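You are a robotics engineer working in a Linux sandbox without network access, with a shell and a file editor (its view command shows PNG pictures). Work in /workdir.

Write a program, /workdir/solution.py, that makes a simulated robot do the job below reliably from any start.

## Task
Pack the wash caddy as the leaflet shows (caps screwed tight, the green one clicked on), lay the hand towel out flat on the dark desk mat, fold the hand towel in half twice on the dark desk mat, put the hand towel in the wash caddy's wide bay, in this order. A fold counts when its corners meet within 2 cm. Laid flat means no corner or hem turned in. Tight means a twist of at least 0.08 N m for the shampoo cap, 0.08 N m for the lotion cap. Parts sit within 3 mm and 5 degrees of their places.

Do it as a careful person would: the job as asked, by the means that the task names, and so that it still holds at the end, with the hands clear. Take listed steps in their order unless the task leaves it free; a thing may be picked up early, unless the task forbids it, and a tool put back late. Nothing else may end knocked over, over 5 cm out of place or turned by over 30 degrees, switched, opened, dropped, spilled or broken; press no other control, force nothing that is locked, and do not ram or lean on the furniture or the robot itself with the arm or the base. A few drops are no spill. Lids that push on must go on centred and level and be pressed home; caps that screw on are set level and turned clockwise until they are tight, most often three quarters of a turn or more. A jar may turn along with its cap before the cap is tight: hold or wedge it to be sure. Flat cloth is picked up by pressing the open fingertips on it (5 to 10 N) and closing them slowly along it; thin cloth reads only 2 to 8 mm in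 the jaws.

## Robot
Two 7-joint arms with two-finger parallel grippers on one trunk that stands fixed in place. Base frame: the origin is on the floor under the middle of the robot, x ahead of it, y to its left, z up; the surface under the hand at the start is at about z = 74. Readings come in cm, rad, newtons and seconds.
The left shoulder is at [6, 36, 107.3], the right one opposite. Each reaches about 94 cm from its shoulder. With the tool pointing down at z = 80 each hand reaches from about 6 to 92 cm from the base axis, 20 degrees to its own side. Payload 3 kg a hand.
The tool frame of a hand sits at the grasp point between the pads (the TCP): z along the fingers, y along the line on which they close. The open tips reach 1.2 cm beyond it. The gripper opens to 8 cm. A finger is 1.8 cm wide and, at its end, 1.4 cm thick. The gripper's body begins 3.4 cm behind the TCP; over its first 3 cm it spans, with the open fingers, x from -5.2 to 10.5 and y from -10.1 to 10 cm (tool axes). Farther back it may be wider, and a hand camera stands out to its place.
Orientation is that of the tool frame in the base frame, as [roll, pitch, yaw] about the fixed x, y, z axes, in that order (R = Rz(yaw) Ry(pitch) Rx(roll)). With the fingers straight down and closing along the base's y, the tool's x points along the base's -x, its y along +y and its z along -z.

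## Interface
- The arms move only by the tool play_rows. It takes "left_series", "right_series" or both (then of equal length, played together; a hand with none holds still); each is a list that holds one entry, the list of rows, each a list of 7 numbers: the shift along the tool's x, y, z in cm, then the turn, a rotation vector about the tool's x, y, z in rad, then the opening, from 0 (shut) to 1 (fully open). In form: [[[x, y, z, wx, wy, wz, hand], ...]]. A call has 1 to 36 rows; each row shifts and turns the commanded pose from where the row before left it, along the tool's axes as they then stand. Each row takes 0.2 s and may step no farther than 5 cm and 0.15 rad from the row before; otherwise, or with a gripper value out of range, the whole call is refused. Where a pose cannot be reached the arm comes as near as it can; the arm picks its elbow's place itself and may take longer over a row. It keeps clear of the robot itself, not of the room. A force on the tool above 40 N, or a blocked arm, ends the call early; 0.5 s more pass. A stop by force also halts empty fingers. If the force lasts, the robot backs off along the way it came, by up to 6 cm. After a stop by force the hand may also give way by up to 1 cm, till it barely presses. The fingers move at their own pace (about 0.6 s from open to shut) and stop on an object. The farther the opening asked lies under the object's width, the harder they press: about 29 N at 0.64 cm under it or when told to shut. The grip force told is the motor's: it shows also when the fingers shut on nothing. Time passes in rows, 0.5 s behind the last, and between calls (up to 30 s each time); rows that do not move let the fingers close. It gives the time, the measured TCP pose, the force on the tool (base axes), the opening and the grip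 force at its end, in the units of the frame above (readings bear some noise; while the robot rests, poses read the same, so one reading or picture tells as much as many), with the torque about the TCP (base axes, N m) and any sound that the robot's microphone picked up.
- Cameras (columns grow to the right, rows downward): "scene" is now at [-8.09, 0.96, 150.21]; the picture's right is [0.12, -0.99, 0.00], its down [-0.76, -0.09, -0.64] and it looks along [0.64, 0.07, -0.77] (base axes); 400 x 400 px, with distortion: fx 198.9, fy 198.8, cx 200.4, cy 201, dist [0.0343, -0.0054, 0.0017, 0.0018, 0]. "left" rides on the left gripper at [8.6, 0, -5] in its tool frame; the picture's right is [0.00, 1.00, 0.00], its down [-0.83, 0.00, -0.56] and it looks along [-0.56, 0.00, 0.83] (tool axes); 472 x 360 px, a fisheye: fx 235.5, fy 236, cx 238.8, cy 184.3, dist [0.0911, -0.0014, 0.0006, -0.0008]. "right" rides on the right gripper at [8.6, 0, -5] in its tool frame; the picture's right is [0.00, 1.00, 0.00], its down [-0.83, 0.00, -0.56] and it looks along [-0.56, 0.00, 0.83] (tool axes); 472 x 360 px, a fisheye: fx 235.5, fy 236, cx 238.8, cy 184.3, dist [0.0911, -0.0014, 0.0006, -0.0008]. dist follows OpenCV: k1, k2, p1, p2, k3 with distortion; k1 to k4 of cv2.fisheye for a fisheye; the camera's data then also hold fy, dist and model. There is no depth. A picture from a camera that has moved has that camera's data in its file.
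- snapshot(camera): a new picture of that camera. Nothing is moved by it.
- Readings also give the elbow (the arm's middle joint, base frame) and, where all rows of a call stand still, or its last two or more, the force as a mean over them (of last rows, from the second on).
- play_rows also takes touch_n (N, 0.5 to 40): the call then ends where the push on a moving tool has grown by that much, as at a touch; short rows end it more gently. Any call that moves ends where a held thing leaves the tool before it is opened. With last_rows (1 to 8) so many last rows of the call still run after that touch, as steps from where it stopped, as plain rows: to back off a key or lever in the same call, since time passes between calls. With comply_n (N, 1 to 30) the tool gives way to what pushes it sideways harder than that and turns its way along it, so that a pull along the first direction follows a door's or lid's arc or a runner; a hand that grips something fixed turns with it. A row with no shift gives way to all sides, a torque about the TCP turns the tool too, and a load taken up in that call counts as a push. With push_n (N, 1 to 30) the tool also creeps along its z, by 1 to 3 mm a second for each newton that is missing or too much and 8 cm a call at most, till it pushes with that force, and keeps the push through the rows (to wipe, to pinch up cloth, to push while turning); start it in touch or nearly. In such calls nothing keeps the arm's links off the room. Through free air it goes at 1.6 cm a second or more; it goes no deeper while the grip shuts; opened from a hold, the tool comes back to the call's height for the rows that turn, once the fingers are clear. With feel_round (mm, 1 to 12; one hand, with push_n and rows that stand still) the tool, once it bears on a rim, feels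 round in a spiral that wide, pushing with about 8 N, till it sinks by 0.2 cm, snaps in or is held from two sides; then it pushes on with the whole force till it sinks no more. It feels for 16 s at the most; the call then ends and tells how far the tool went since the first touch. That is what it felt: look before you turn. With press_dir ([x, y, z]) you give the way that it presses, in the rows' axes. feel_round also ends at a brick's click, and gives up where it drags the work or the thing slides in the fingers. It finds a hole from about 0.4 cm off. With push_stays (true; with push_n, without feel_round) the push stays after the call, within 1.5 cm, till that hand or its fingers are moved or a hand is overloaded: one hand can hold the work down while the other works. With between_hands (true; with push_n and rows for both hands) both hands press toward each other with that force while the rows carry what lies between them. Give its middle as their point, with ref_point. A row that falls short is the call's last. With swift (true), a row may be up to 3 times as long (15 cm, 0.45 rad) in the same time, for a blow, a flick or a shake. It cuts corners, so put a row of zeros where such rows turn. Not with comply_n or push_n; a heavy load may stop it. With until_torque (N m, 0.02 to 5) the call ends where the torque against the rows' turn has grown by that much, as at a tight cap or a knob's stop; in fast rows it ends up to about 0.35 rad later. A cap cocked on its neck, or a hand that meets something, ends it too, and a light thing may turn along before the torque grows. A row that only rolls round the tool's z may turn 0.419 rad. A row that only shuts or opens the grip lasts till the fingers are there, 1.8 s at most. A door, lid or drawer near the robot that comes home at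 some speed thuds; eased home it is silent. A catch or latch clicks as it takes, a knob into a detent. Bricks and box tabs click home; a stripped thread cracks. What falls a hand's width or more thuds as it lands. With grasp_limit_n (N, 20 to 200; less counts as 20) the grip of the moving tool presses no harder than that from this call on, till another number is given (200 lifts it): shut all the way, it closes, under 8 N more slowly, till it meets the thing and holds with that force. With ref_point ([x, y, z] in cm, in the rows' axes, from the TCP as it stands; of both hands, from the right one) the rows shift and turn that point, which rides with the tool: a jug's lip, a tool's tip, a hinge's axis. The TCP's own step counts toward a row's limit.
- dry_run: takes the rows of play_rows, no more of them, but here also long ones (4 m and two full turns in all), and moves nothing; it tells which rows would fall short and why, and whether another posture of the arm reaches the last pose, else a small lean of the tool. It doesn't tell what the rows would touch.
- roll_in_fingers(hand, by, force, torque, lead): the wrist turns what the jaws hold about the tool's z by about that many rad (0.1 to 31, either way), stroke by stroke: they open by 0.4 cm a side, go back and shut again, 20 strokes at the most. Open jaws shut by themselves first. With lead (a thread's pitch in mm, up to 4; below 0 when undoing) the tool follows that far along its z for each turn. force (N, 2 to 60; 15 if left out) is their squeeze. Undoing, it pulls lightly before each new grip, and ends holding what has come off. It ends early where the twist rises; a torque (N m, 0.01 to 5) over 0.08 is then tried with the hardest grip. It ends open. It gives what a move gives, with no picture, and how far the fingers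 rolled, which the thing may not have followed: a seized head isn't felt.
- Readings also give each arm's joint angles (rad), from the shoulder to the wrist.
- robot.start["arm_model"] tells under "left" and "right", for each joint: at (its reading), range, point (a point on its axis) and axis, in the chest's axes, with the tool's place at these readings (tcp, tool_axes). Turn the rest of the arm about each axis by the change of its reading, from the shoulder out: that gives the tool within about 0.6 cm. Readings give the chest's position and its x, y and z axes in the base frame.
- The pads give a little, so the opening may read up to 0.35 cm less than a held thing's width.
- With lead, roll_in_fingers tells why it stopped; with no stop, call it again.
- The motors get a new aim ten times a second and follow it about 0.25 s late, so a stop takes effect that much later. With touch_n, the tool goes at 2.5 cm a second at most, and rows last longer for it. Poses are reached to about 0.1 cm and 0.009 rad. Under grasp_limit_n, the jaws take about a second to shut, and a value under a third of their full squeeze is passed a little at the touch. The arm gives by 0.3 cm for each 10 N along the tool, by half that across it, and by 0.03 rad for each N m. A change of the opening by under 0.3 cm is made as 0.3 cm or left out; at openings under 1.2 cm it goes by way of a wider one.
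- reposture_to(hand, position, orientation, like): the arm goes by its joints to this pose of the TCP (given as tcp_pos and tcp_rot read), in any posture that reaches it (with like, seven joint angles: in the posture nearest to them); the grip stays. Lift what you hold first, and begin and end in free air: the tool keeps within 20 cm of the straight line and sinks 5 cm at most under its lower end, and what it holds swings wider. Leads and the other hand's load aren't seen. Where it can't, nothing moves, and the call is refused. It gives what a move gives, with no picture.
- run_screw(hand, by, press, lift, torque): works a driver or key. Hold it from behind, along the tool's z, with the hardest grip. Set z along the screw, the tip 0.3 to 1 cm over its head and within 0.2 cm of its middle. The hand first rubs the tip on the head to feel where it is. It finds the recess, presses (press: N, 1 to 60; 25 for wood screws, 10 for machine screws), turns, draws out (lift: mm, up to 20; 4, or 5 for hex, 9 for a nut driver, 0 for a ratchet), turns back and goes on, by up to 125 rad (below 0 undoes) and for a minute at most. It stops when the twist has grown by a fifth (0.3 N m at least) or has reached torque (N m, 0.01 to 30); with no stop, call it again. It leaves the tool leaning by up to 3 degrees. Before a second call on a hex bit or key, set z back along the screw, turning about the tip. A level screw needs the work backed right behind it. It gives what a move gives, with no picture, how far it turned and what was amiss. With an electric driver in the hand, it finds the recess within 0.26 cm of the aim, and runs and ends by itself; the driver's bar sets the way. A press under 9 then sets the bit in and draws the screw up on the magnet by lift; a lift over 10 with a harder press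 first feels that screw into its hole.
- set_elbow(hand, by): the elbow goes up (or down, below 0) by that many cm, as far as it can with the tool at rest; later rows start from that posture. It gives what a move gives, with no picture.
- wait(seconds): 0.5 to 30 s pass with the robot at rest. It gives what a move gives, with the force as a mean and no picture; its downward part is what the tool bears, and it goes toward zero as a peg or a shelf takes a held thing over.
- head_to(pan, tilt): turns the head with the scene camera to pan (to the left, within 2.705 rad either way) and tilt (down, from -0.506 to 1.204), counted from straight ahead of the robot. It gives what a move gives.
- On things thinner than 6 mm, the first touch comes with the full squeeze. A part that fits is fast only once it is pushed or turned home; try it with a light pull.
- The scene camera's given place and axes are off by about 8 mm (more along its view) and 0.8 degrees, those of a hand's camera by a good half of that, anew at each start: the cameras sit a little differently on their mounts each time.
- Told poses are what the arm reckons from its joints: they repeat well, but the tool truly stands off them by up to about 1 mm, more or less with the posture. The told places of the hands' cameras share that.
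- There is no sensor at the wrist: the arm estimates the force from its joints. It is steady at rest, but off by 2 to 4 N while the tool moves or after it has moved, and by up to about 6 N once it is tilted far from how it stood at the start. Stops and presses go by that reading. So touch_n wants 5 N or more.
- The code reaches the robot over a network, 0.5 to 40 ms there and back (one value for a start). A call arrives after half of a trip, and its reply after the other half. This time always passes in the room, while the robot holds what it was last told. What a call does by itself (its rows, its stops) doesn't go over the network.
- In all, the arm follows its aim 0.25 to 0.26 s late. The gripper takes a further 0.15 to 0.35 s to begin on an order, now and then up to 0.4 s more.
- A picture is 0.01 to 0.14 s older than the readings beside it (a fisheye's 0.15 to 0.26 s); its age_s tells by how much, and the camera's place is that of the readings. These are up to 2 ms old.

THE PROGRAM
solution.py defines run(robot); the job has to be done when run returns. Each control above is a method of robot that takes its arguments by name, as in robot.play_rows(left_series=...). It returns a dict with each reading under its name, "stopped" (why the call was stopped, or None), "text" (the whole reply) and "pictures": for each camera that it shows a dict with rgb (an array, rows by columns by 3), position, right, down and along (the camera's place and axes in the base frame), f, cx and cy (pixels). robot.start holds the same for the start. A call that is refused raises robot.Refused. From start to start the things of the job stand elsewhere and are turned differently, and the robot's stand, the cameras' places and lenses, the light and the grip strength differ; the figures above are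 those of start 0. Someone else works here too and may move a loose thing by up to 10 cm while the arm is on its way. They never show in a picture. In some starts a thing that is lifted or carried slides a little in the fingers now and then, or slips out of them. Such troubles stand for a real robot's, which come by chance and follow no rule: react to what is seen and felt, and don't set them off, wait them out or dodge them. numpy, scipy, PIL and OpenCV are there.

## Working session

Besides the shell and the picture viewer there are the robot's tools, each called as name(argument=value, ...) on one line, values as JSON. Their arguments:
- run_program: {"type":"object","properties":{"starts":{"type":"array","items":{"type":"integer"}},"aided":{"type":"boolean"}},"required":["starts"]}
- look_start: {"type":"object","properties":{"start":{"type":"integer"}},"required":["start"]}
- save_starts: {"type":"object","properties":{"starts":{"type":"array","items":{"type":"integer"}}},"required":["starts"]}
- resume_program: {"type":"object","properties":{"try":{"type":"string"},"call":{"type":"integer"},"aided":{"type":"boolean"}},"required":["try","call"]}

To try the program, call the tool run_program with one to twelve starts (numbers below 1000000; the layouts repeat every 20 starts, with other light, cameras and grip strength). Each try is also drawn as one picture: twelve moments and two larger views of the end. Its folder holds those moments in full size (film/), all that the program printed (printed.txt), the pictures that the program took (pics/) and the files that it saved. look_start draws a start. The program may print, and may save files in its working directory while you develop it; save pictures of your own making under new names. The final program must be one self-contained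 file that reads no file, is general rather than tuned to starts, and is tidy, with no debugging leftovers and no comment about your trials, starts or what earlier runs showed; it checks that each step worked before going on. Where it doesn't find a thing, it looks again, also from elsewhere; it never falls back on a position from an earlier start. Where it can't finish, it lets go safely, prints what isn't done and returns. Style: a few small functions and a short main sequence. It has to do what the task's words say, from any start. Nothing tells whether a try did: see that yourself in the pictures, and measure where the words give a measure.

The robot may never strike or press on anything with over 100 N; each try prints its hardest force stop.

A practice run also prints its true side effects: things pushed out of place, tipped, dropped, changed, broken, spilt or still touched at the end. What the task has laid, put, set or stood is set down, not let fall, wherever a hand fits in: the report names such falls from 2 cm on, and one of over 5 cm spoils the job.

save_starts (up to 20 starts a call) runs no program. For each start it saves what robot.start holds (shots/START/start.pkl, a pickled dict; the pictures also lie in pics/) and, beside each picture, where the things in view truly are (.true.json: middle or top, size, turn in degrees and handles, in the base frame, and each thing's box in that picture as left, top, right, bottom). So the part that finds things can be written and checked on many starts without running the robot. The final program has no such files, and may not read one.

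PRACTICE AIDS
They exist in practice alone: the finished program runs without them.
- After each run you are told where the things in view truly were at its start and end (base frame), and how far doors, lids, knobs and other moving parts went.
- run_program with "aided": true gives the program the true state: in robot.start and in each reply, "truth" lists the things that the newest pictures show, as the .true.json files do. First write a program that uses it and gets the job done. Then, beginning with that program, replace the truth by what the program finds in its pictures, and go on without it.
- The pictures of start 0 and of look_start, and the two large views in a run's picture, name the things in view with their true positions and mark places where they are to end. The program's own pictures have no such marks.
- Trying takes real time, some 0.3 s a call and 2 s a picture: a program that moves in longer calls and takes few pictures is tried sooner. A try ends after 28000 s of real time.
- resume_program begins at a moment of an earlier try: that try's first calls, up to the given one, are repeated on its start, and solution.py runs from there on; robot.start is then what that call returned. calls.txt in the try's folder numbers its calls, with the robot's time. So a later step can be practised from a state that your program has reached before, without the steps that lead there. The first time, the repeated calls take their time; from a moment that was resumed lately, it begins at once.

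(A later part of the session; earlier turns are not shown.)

```bash
cd /workdir; ls; ls dev; wc -l dev/*.py
```

```text
__pycache__
bq.py
bq2.py
build.py
bv.py
clean.py
dev
ev.sh
f1.py
f10.py
f11.py
f2.py
f3.py
f4.py
f5.py
f6.py
f7.py
f8.py
f9.py
fake.py
fl.py
k141.py
ks.py
ky.py
lg.sh
mont.py
offl.py
ph.py
pics
pm.py
pq.py
rl.sh
runs
se.py
shots
solution.py
sq.py
st.py
start0
sub.py
t1.py
th.py
tm.py
v
var.sh
xl.py
xq.sh
xv.py
zc.py
zq.py
base.py
base_039.py
dbg.py
e1.py
e2.py
e3.py
e4.py
e5.py
e6.py
e7.py
e8.py
e9.py
ex.py
fit0.py
kitdo.py
kitdo_027.py
kitdo_029.py
kitdo_038.py
kitdo_039.py
kitdo_045.py
kitsee.py
kitsee_039.py
kitsee_045.py
main.py
mf.py
mk.py
mont.py
motion.py
mt.py
off.py
offt.py
solution_029.py
solution_039.py
toweldo.py
toweldo_022.py
toweldo_025.py
toweldo_027.py
toweldo_028.py
toweldo_029.py
toweldo_038.py
towelsee.py
towelsee_039.py
x1.py
xd.py
xe.py
xp.py
xq.py
xr.py
xt.py
   282 dev/base.py
   278 dev/base_039.py
    70 dev/dbg.py
    24 dev/e1.py
    52 dev/e2.py
   115 dev/e3.py
    14 dev/e4.py
     9 dev/e5.py
    19 dev/e6.py
    17 dev/e7.py
    14 dev/e8.py
    24 dev/e9.py
    33 dev/ex.py
    85 dev/fit0.py
   301 dev/kitdo.py
   175 dev/kitdo_027.py
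   187 dev/kitdo_029.py
   192 dev/kitdo_038.py
   203 dev/kitdo_039.py
   294 dev/kitdo_045.py
   223 dev/kitsee.py
   137 dev/kitsee_039.py
   189 dev/kitsee_045.py
    14 dev/main.py
    11 dev/mf.py
     6 dev/mk.py
    14 dev/mont.py
    97 dev/motion.py
    10 dev/mt.py
     6 dev/off.py
    11 dev/offt.py
  1133 dev/solution_029.py
  1152 dev/solution_039.py
   427 dev/toweldo.py
   369 dev/toweldo_022.py
   379 dev/toweldo_025.py
   403 dev/toweldo_027.py
   425 dev/toweldo_028.py
   423 dev/toweldo_029.py
   423 dev/toweldo_038.py
   109 dev/towelsee.py
   109 dev/towelsee_039.py
    35 dev/x1.py
    33 dev/xd.py
    41 dev/xe.py
    38 dev/xp.py
    22 dev/xq.py
    22 dev/xr.py
    56 dev/xt.py
  8705 total
```

```bash
cd /workdir; cat dev/base.py; cat dev/kitsee.py
```

```text
"""Packs the wash caddy, then spreads the hand towel, folds it twice and lays it in the wide bay.

Lengths are in cm, in the base frame. A pose is [x, y, z, yaw, lean x, lean y]: the fingers point
down, the hand camera looks along yaw, and the wrist leans that many rad along x and y.
"""
from collections import namedtuple
from contextlib import contextmanager, suppress
from functools import partial
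from itertools import combinations, product

import cv2
import numpy as np
from scipy.ndimage import gaussian_filter, map_coordinates, minimum_filter1d, uniform_filter
from scipy.spatial.transform import Rotation

TABLE = 74.0
TIP = 1.2  # the fingertips reach this far beyond the TCP
FINGERS_DOWN = np.diag([-1.0, 1.0, -1.0])


class Trouble(Exception):
    """A step did not go as planned."""


# ---------------------------------------------------------------- geometry

def turn(vector):
    return Rotation.from_rotvec(vector).as_matrix()


def norm(v):
    return np.linalg.norm(v, axis=-1)


def unit(v):
    return v / (np.linalg.norm(v, axis=-1, keepdims=True) + 1e-9)


def heading(v):
    return np.arctan2(v[1], v[0])


def toward(angle):
    return np.array([np.cos(angle), np.sin(angle)])


def left_of(v):
    return np.stack([-v[..., 1], v[..., 0]], axis=-1)


def wrap(angle, period=2 * np.pi):
    return (angle + period / 2) % period - period / 2


def level(xy, z):
    return np.concatenate([xy, np.full(np.shape(xy)[:-1] + (1,), z)], axis=-1)


def pose(xy, z, yaw=0.0, lean=(0.0, 0.0)):
    return np.array([xy[0], xy[1], z, yaw, lean[0], lean[1]], float)


def shifted(p, xy=(0.0, 0.0), z=0.0):
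    return p + pose(xy, z)


def attitude(p):
    return turn([-p[5], p[4], 0]) @ turn([0, 0, p[3]])


def tool_axes(p):
    return attitude(p) @ FINGERS_DOWN


# ---------------------------------------------------------------- motion

class Hand:
    def __init__(self, rig, name):
        self.rig, self.name = rig, name
        self.opening = min(self.gap, 8.0)
        self.mount = np.zeros(8)  # its camera's errors: shift and turn on the mount, and the arm's sag
        model = rig.robot.start["arm_model"][name]
        self.shoulder = np.add(rig.state["chest position"], model["point"][0])
        self.yaw_range = np.sort(np.multiply(model["range"][6], -np.dot(model["axis"][6], model["tool_axes"][2])))

    @property
    def gap(self):
        return self.rig.state[f"{self.name}_finger_gap"]

    @property
    def holds(self):
        return self.opening == 0 and self.gap > 0.1

    @property
    def pose(self):
        position = self.rig.state[f"{self.name}_tcp_pos"]
        axes = Rotation.from_euler("xyz", self.rig.state[f"{self.name}_tcp_rot"]).as_matrix()
        lean = -unit(axes[:2, 2]) * np.arccos(np.clip(-axes[2, 2], -1, 1))
        yaw = heading(-(turn([lean[1], -lean[0], 0]) @ axes)[:, 0])
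        middle = np.mean(self.yaws(position))
        return pose(position, position[2], middle + wrap(yaw - middle), lean)

    def yaws(self, xy):
        """The least and the greatest yaw that the wrist allows over xy."""
        return heading(xy[:2] - self.shoulder[:2]) + self.yaw_range + [0.25, -0.25]

    def reaches(self, p):
        along = tool_axes(p)[:, 2]
        flange = p[:3] - 21.0 * along - self.shoulder
        wrist = np.hypot(flange @ along, norm(np.cross(flange, along)) - 8.8)
        low, high = self.yaws(p)
        return 22.3 < wrist < 70.3 and low <= p[3] <= high

    def eased(self, p):
        """Pose p, turned and leant just enough to be within reach."""
        p = pose(p, p[2], np.clip(p[3], *self.yaws(p)), p[4:])
        outward = unit(p[:2] - self.shoulder[:2])
        tries = (p + pose((0, 0), 0, 0, by * outward) for by in sorted(np.linspace(-0.6, 0.6, 25), key=abs))
        return next((q for q in tries if self.reaches(q)), p)

    def go(self, *poses, **options):
        self.rig.go({self: poses or [self.pose]}, **options)

    def touch(self, p, force=6):
        """Goes to pose p until it touches something; gives the height it came to."""
        self.go(p, step=0.5, touch_n=force)
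        return self.pose[2]

    def press(self, force, rows, **options):
        """Pushes straight down; gives the height it came to."""
        self.go(rest=rows, push_n=force, press_dir=(-tool_axes(self.pose)[2]).tolist(), **options)
        return self.pose[2]

    def grip(self, opening):
        self.go(opening=opening, rest=2)

    def withdraw(self, height):
        """Opens and goes straight up to at least that height."""
        self.grip(max(self.opening, 5.5))
        self.go(self.eased(shifted(self.pose, z=max(height - self.pose[2], 0))), step=3)

    def unwind(self):
        """Brings the elbow back over the shoulder if the upper arm has twisted; for use in free air."""
        for radius, height in ((57, 36), (60, 32), (55, 28)):
            if abs(self.rig.state[f"{self.name}_joint angles"][2]) < 0.9:
                return
            way = unit(self.pose[:2] - self.shoulder[:2])
            with suppress(Trouble):
                self.rig.call("reposture_to", hand=self.name, position=[*(self.shoulder[:2] + radius * way).tolist(), TABLE + height],
                              orientation=[np.pi, 0.0, np.pi], like=[float(heading(way)), 0.3, 0.0, 1.8, 0.0, 1.1, 0.0])

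    def look(self, *poses, **options):
        self.go(*poses, rest=2, **options)
        return View(self.rig.picture(self.name), self.mount)


class Rig:
    def __init__(self, robot):
        self.robot, self.state, self.snaps = robot, robot.start, 0
        self.left, self.right = Hand(self, "left"), Hand(self, "right")

    def call(self, control, **arguments):
        try:
            self.state = getattr(self.robot, control)(**arguments)
        except self.robot.Refused as refusal:
            raise Trouble(f"{control} was refused: {refusal}") from None
        self.snaps += "heard: snap" in self.state["text"]
        return self.state

    def picture(self, camera):
        return self.robot.snapshot(camera=camera)["pictures"][camera]

    def go(self, ways, opening=None, step=4.0, rest=0, **options):
        """Takes the hands through their poses together. opening is one width, or one for each pose."""
        marks = np.array([[hand.pose, *way] for hand, way in ways.items()])
        legs = np.diff(marks, axis=1)
        counts = np.maximum(norm(legs[..., :3]) / step, norm(legs[..., 3:]) / 0.13).max(axis=0)
        counts = np.ceil(np.maximum(counts, 1)).astype(int)
        series = {}
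        for hand, mark in zip(ways, marks):
            path = [mark[0], *np.vstack([np.linspace(a, b, n + 1)[1:] for a, b, n in zip(mark, mark[1:], counts)])]
            widths = list(np.repeat(np.broadcast_to(hand.opening if opening is None else opening, len(counts)), counts))
            hand.opening = widths[-1]
            path, widths = path + path[-1:] * rest, widths + widths[-1:] * rest
            series[f"{hand.name}_series"] = [row(a, b, width) for a, b, width in zip(path, path[1:], widths)]
        for first in range(0, counts.sum() + rest, 36):
            reply = self.call("play_rows", **{name: [rows[first:first + 36]] for name, rows in series.items()}, **options)
            if reply["stopped"] and ("touch_n" in options or "feel_round" in options):
                return
            if reply["stopped"] or "out of reach" in reply["text"]:
                raise Trouble(reply["stopped"] or "a pose was out of reach")


def row(a, b, opening):
    axes = tool_axes(a)
    twist = Rotation.from_matrix(axes.T @ tool_axes(b)).as_rotvec()
    return [*(axes.T @ (b[:3] - a[:3])).tolist(), *twist.tolist(), float(opening) / 8]


# ---------------------------------------------------------------- pictures

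HUES = {"pink": 342, "green": 125, "blue": 210, "orange": 27}
MOUNT_SLACK = np.repeat([0.5, 0.008, 0.004], [3, 3, 2])
CONTRASTS = {"pink": (1, -1, 0), "green": (-0.5, 1, -0.5), "blue": (-0.5, -0.5, 1), "orange": (1, 0, -1), "dark": (-0.3, -0.3, -0.3)}


class View:
    """A picture, freed of its colour cast, with the camera that took it."""

    def __init__(self, picture, mount=np.zeros(8)):
        self.camera, self.mount = picture, mount
        self.axes = Rotation.from_matrix(np.transpose([picture[k] for k in ("right", "down", "along")])).as_matrix()
        rgb = picture["rgb"].astype(np.float32) + 1
        tint = (rgb / rgb.mean(axis=2, keepdims=True)).reshape(-1, 3)
        greyish = np.ptp(tint, axis=1) < max(0.4, np.percentile(np.ptp(tint, axis=1), 20))
        self.rgb = rgb / np.median(tint[greyish], axis=0)
        self.hsv = cv2.cvtColor(cv2.GaussianBlur(self.rgb, (0, 0), 0.8), cv2.COLOR_RGB2HSV)

    def rays(self, points, mount=None):
        mount = self.mount if mount is None else mount
        return ((points - self.camera["position"]) @ (turn([*mount[6:], 0]) @ self.axes) - mount[:3]) @ turn(mount[3:6])

    def project(self, points, mount=None):
        rays, camera = self.rays(points, mount), self.camera
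        angle = np.arctan2(norm(rays[..., :2]), rays[..., 2])[..., None]
        if camera["model"] == "fisheye":
            spread, terms = angle, camera["dist"]
        else:
            spread, terms = np.tan(np.minimum(angle, 1.1)), camera["dist"][:2]
        spread = spread * np.polyval([*terms[::-1], 1], spread ** 2)
        return unit(rays[..., :2]) * spread * [camera["f"], camera["fy"]] + [camera["cx"], camera["cy"]]

    def mask(self, colour):
        hue, saturation, value = np.moveaxis(self.hsv, 2, 0)
        return ((np.abs(wrap(hue - HUES[colour], 360)) < 24) & (saturation > 0.27) & (saturation * value > 12)).astype(np.float32)

    def contrast(self, colour):
        return cv2.GaussianBlur(self.rgb @ np.float32(CONTRASTS[colour]), (0, 0), 0.7)

    def at(self, image, points):
        """The image's values where the points show; NaN outside the picture."""
        return sample(image, self.project(points))


def sample(image, pixels):
    return map_coordinates(image, [pixels[..., 1], pixels[..., 0]], order=1, cval=np.nan)


def grid(centre, reach, spacing):
    """A square of table points: the first index runs along x, the second along y."""
    ticks = np.arange(-reach, reach, spacing)
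    return np.stack(np.meshgrid(centre[0] + ticks, centre[1] + ticks, indexing="ij"), axis=-1)


def peak(scores, places):
    index = np.unravel_index(np.argmax(scores), scores.shape)
    return scores[index], places[index]


def colour_edges(view, colour, starts, normals, width):
    """Where the colour ends, searched from these pixels along their normals."""
    steps = np.arange(-width - 1, width + 1.1, 0.25)
    profiles = sample(view.contrast(colour), starts[:, None] + steps[:, None] * normals[:, None])
    falls = np.nan_to_num(profiles[:, :-8] - profiles[:, 8:])
    best = falls.argmax(axis=1)[:, None]
    weights = np.maximum(falls - 0.7 * falls.max(axis=1, keepdims=True), 0) * (np.abs(np.arange(falls.shape[1]) - best) <= 5)
    offsets = weights @ steps[4:-4] / (weights.sum(axis=1) + 1e-9)
    found = (falls.max(axis=1) > 7) & (np.abs(steps[4:-4][best[:, 0]]) < width)
    return starts + offsets[:, None] * normals, found


def robust_fit(misfit, values, expected, slack, scale):
    """Least squares that discounts misfits beyond scale and holds the values to expected +- slack."""
    free = np.flatnonzero(slack)
    nudges = np.diag(slack)[free]
    errors = misfit(values)
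    slopes = np.transpose([(misfit(values + 1e-3 * nudge) - errors) / 1e-3 for nudge in nudges])
    steps = np.zeros(len(free))
    for _ in range(12):
        weighted = slopes.T / (1 + ((errors + slopes @ steps) / scale) ** 2)
        steps = -np.linalg.solve(weighted @ slopes + np.eye(len(free)), weighted @ errors + (values - expected)[free] / slack[free])
    return values + steps @ nudges
# ---------------------------------------------------------------- finding the kit
# A kit maps "caddy", ("bottle", colour) and ("cap", colour) to the poses of their feet.
# The caddy's place is that of its middle socket.

SOCKETS = {"pink": 8.2, "green": -8.2, "blue": 0.0}  # along the caddy, as the leaflet shows them
BAY = (0.0, 14.35)
CADDY_FLOOR, CADDY_RIM, TRAY_FLOOR = TABLE + 0.6, TABLE + 4.7, TABLE + 0.4
BOTTLE_HEIGHT = {"pink": 10.0, "green": 11.6, "blue": 10.0}
CAP_HEIGHT = {"pink": 2.0, "green": 3.6, "blue": 2.0}
CAP_HOME = {"pink": 8.4, "green": 8.5, "blue": 8.4}  # a closed cap's rim above the bottle's foot

Solid = namedtuple("Solid", "thing colour points clean")  # clean: the heights at which its outline is fitted
Marks = namedtuple("Marks", "view thing points normals edges sought")


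def prism(*rings):
    """The vertices of a square prism with rounded edges, from (half width, radius, height) rings."""
    angles = np.linspace(0, np.pi / 2, 6) + np.arange(4)[:, None] * np.pi / 2
    signs = np.sign(toward(angles.mean(axis=1))).T[:, None]
    return np.vstack([level(((half - r) * signs + r * toward(angles.T).T).reshape(-1, 2), z) for half, r, z in rings])


def kit_solids():
    for colour, along in SOCKETS.items():
        yield Solid("caddy", colour, prism((2.3, 0.01, 0), (2.3, 0.01, 4.1)) + [along, 0, 0], (2.8, 9))
        yield Solid(("bottle", colour), colour, prism((1.78, 0.5, 0), (1.78, 0.5, 8.32), (1.3, 0.05, 8.65)), (4.5, 9))
        yield Solid(("bottle", colour), colour, prism((1.1, 1.1, 8.7), (1.1, 1.1, BOTTLE_HEIGHT[colour])), (0, 0))
        yield Solid(("cap", colour), colour, prism((1.45, 1.45, 0), (1.45, 1.45, CAP_HEIGHT[colour])), (0.3, 9))


SOLIDS = list(kit_solids())


def placed(points, place):
    return np.asarray(points) @ attitude(place).T + place[:3]


def socket(kit, colour):
    return np.r_[placed([SOCKETS[colour], 0, 0], kit["caddy"]), kit["caddy"][3:]]


def has_fallen(place):
    return norm(place[4:]) > 0


def is_home(kit, thing):
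    kind, colour = thing
    if kind == "bottle":
        return norm(kit[thing][:2] - socket(kit, colour)[:2]) < 0.6
    return CADDY_RIM < kit[thing][2] < CADDY_FLOOR + CAP_HOME[colour] + 0.3


def outline(view, solid, kit):
    """The solid's own vertices that make its outline in the view, and that outline in pixels."""
    points = placed(solid.points, kit[solid.thing])
    rays = view.rays(points)
    hull = cv2.convexHull(np.float32(rays[:, :2] / np.maximum(rays[:, 2:], 0.1)), returnPoints=False)[:, 0]
    return solid.points[hull], np.float32(view.project(points[hull]))


def share_seen(views, masks, places, heights):
    """For each place, the share of the views whose mask is set there at these heights."""
    values = np.array([view.at(mask, level(places, z)) for view, mask in zip(views, masks) for z in heights])
    return np.nansum(values, axis=0) / np.maximum(np.isfinite(values).sum(axis=0), 0.7 * len(values))


def kit_middle(view):
    """Where the three colours lie closest together on the table."""
    places = grid((65, 0), 70, 1.0)
    near = [gaussian_filter(share_seen([view], [view.mask(c)], places, [TABLE + 4]), 7) for c in SOCKETS]
    score, middle = peak(np.min(near, axis=0), places)
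    return middle if score > 0.02 else None


def search_kit(views, middle, fallen, spacing=0.3):
    """The rough places of those things that the views agree on; those of the fallen ones are given."""
    places = grid(middle, 27, spacing)
    masks = {colour: [view.mask(colour) for view in views] for colour in SOCKETS}

    def fill(colour, heights, width):
        return uniform_filter(share_seen(views, masks[colour], places, heights), int(width / spacing) | 1)

    rims = {colour: fill(colour, [CADDY_RIM - 0.3], 4.8) for colour in SOCKETS}
    rows = [(sum(np.sqrt(np.roll(np.maximum(rims[c], 0), np.rint(-along * toward(yaw) / spacing).astype(int), (0, 1)))
                 for c, along in SOCKETS.items()), yaw) for yaw in np.arange(-1.0, 1.01, 0.05)]
    scores, yaw = max(rows, key=lambda entry: entry[0].max())
    score, xy = peak(scores, places)
    kit = {"caddy": pose(xy, CADDY_FLOOR, yaw)} if score > 1.5 else {}
    for colour in SOCKETS:
        score, xy = peak(fill(colour, TABLE + np.array([6.0, 7.5, 8.8]), 3.3), places)
        if score < 0.5 and ("bottle", colour) not in fallen:
            continue
        packed = "caddy" in kit and xy[1] > kit["caddy"][1] - 4
        kit["bottle", colour] = fallen.get(("bottle", colour), pose(xy, CADDY_FLOOR if packed else TRAY_FLOOR, yaw))
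        capped = packed * share_seen(views, masks[colour], grid(xy, 0.4, 0.2), [CADDY_FLOOR + BOTTLE_HEIGHT[colour]]).mean()
        for (view, mask), solid in product(zip(views, masks[colour]), SOLIDS):
            if solid.colour == colour and solid.thing in kit:
                cv2.fillConvexPoly(mask, np.int32(outline(view, solid, kit)[1]), 0)
        loose, spot = peak(fill(colour, TRAY_FLOOR + CAP_HEIGHT[colour] * np.array([0.4, 0.9]), 2.1), places)
        if max(capped, loose) > 0.45:
            kit["cap", colour] = pose(spot, TRAY_FLOOR) if loose > capped else pose(xy, CADDY_FLOOR + CAP_HOME[colour])
    return kit | fallen


def outline_marks(view, kit, width):
    """For each solid: points of its free outline, their normals in the picture and the edge pixels found there."""
    solids = [solid for solid in SOLIDS if solid.thing in kit]
    shapes = [outline(view, solid, kit) for solid in solids]
    depths = [norm(view.rays(placed(solid.points.mean(axis=0), kit[solid.thing]))) for solid in solids]
    for solid, (vertices, pixels), depth in zip(solids, shapes, depths):
        run = np.r_[0, np.cumsum(norm(np.roll(pixels, -1, axis=0) - pixels))]
        stations = np.linspace(0, run[-1], 60, endpoint=False) + [[0], [0.3]]
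        own = np.stack([np.interp(stations, run, np.r_[axis, axis[0]]) for axis in vertices.T], axis=-1)
        here, next_to = view.project(placed(own, kit[solid.thing]))
        normals = left_of(unit(next_to - here))
        normals *= np.sign(np.sum(normals * (here - pixels.mean(axis=0)), axis=1))[:, None]
        edges, found = colour_edges(view, solid.colour, here, normals, width)
        low, high = (-1, 10) if has_fallen(kit[solid.thing]) else solid.clean
        free = (own[0, :, 2] > low) & (own[0, :, 2] < high)
        for other, (_, cover), other_depth in zip(solids, shapes, depths):
            if other is not solid and (other_depth < depth or other.colour == solid.colour):
                free &= np.array([cv2.pointPolygonTest(cover, point, True) < -2 for point in here.tolist()])
        yield Marks(view, solid.thing, own[0][free & found], normals[free & found], edges[free & found], free.sum())


def leeway(thing, place):
    """How far each number of the place may be off."""
    if has_fallen(place):
        return pose((1, 1), 1, 0.3, (0.3, 0.3))
    return pose((1, 1), 0.01 if thing == "caddy" else 0.03 if place[2] < CADDY_RIM else 1, 0.3)


def fit_kit(views, kit, calibrate=False):
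    """Moves the things (and the camera on its mount) until their outlines lie on the colour edges."""
    start = np.r_[views[0].mount, np.ravel(list(kit.values()))]
    slack = np.r_[MOUNT_SLACK * calibrate, np.ravel([leeway(*entry) for entry in kit.items()])]

    def misfit(values):
        places = dict(zip(kit, values[8:].reshape(-1, 6)))
        return np.concatenate([np.sum((m.view.project(placed(m.points, places[m.thing]), values[:8]) - m.edges) * m.normals, axis=1)
                               for m in marks])

    values = start
    for width in (8, 6, 4, 3, 2.5):
        marks = [mark for view in views for mark in outline_marks(view, kit, width)]
        values = robust_fit(misfit, values, start, slack, width / 5)
        kit = dict(zip(kit, values[8:].reshape(-1, 6)))
        views[0].mount[:] = values[:8]
    return kit


def support(views, kit, things, width=1.5):
    """The share of the things' free outline along which the views show a colour edge."""
    marks = [m for view in views for m in outline_marks(view, kit, width) if m.thing in things]
    return sum(len(m.points) for m in marks) / max(sum(m.sought for m in marks), 10)


def stands(views, kit, thing):
    """Whether the thing plainly shows upright."""
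    return thing in kit and support(views, kit, [thing]) > (0.35 if is_home(kit, thing) else 0.76)


def lying(centre, length, yaw, lean=np.pi / 2):
    """The place of a thing of that length that has tipped by lean toward yaw."""
    p = pose((0, 0), 0, yaw, lean * toward(yaw))
    return np.r_[centre - length / 2 * attitude(p)[:, 2], p[3:]]


def fallen_bottle_guesses(views, middle, kit, colour):
    """The bottle along the longest lump of its colour, either way round."""
    places, heights = grid(middle, 27, 0.5), np.arange(TABLE, TABLE + 12, 0.5)
    masks = [cv2.morphologyEx(view.mask(colour), cv2.MORPH_CLOSE, np.ones((35, 35))) for view in views]  # closed over the label
    beside_socket = norm(places - socket(kit, colour)[:2]) > 3
    filled = uniform_filter(np.dstack([share_seen(views, masks, places, [z]) * beside_socket for z in heights]), 7, mode="constant")

    def lump(yaw, lean):
        step = np.rint(lying(0, 12, yaw, lean)[:3]).astype(int)
        return filled + np.roll(filled, step, (0, 1, 2)) + np.roll(filled, -step, (0, 1, 2))

    yaw, lean = max(product(np.arange(0, 6.2, 0.26), (0.4, 0.7, 1.1, 1.5)), key=lambda way: lump(*way).max())
    centre = peak(lump(yaw, lean), np.stack([level(places, z) for z in heights], axis=2))[1]
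    return [lying(centre, 8.8, yaw, lean), lying(centre, 8.8, yaw + np.pi, np.pi - lean)]


def hollow_end_down(views, place, length):
    """The place of a lying cap, turned round if its top proves darker than its foot."""
    ends = placed([(0, 0, 0), (0, 0, length)], place)
    foot, top = np.nanmin([view.at(view.hsv[..., 2], ends + [0, 0, 0.5]) for view in views], axis=0)
    log('HOLLOW', foot, top)
    return place if foot < top else lying(ends.mean(axis=0), length, heading(-place[4:]))


def fallen_place(views, middle, kit, thing):
    """The thing's place if it fits the views better lying or leaning than upright, or None."""
    kind, colour = thing
    if kind == "bottle":
        guesses = fallen_bottle_guesses(views, middle, kit, colour)
    else:
        guesses = [lying(kit[thing][:3] + [0, 0, 1.45], CAP_HEIGHT[colour], yaw) for yaw in (0, 0.8, 1.6, 2.4) if thing in kit]
    fits = [fit_kit(views, {"caddy": kit["caddy"], thing: guess}) for guess in guesses]
    scores = [support(views, fit, [thing]) * (0.15 < norm(fit[thing][4:]) < 2.1) for fit in fits]
    log('FALLEN', thing, np.array(scores), support(views, kit, [thing]), [fit[thing].round(2).tolist() for fit in fits])
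    if max(scores, default=0) > max(0.6 if kind == "bottle" else 0.76, support(views, kit, [thing])):
        place = fits[np.argmax(scores)][thing]
        return place if kind == "bottle" else hollow_end_down(views, place, CAP_HEIGHT[colour])


def with_fallen(views, middle, kit):
    """The kit with the true places of those things that have fallen over."""
    fallen = {}
    for thing in product(("bottle", "cap"), SOCKETS):
        if not stands(views, kit, thing) and (place := fallen_place(views, middle, kit, thing)) is not None:
            fallen[thing] = place
            kit = fit_kit(views, search_kit(views, middle, fallen))
    return kit


def shows_label(view, kit, thing):
    """Whether the upright bottle's label is on the side toward the robot."""
    place = pose(kit[thing], kit[thing][2], wrap(kit[thing][3], np.pi / 2))
    face = placed([(-1.8, y, z) for y, z in product((-0.7, 0, 0.7), (5.5, 6, 6.5))], place)
    log('LABEL', np.nan_to_num(view.at(view.mask(thing[1]), face)).mean())
    return np.nan_to_num(view.at(view.mask(thing[1]), face)).mean() < 0.7
```

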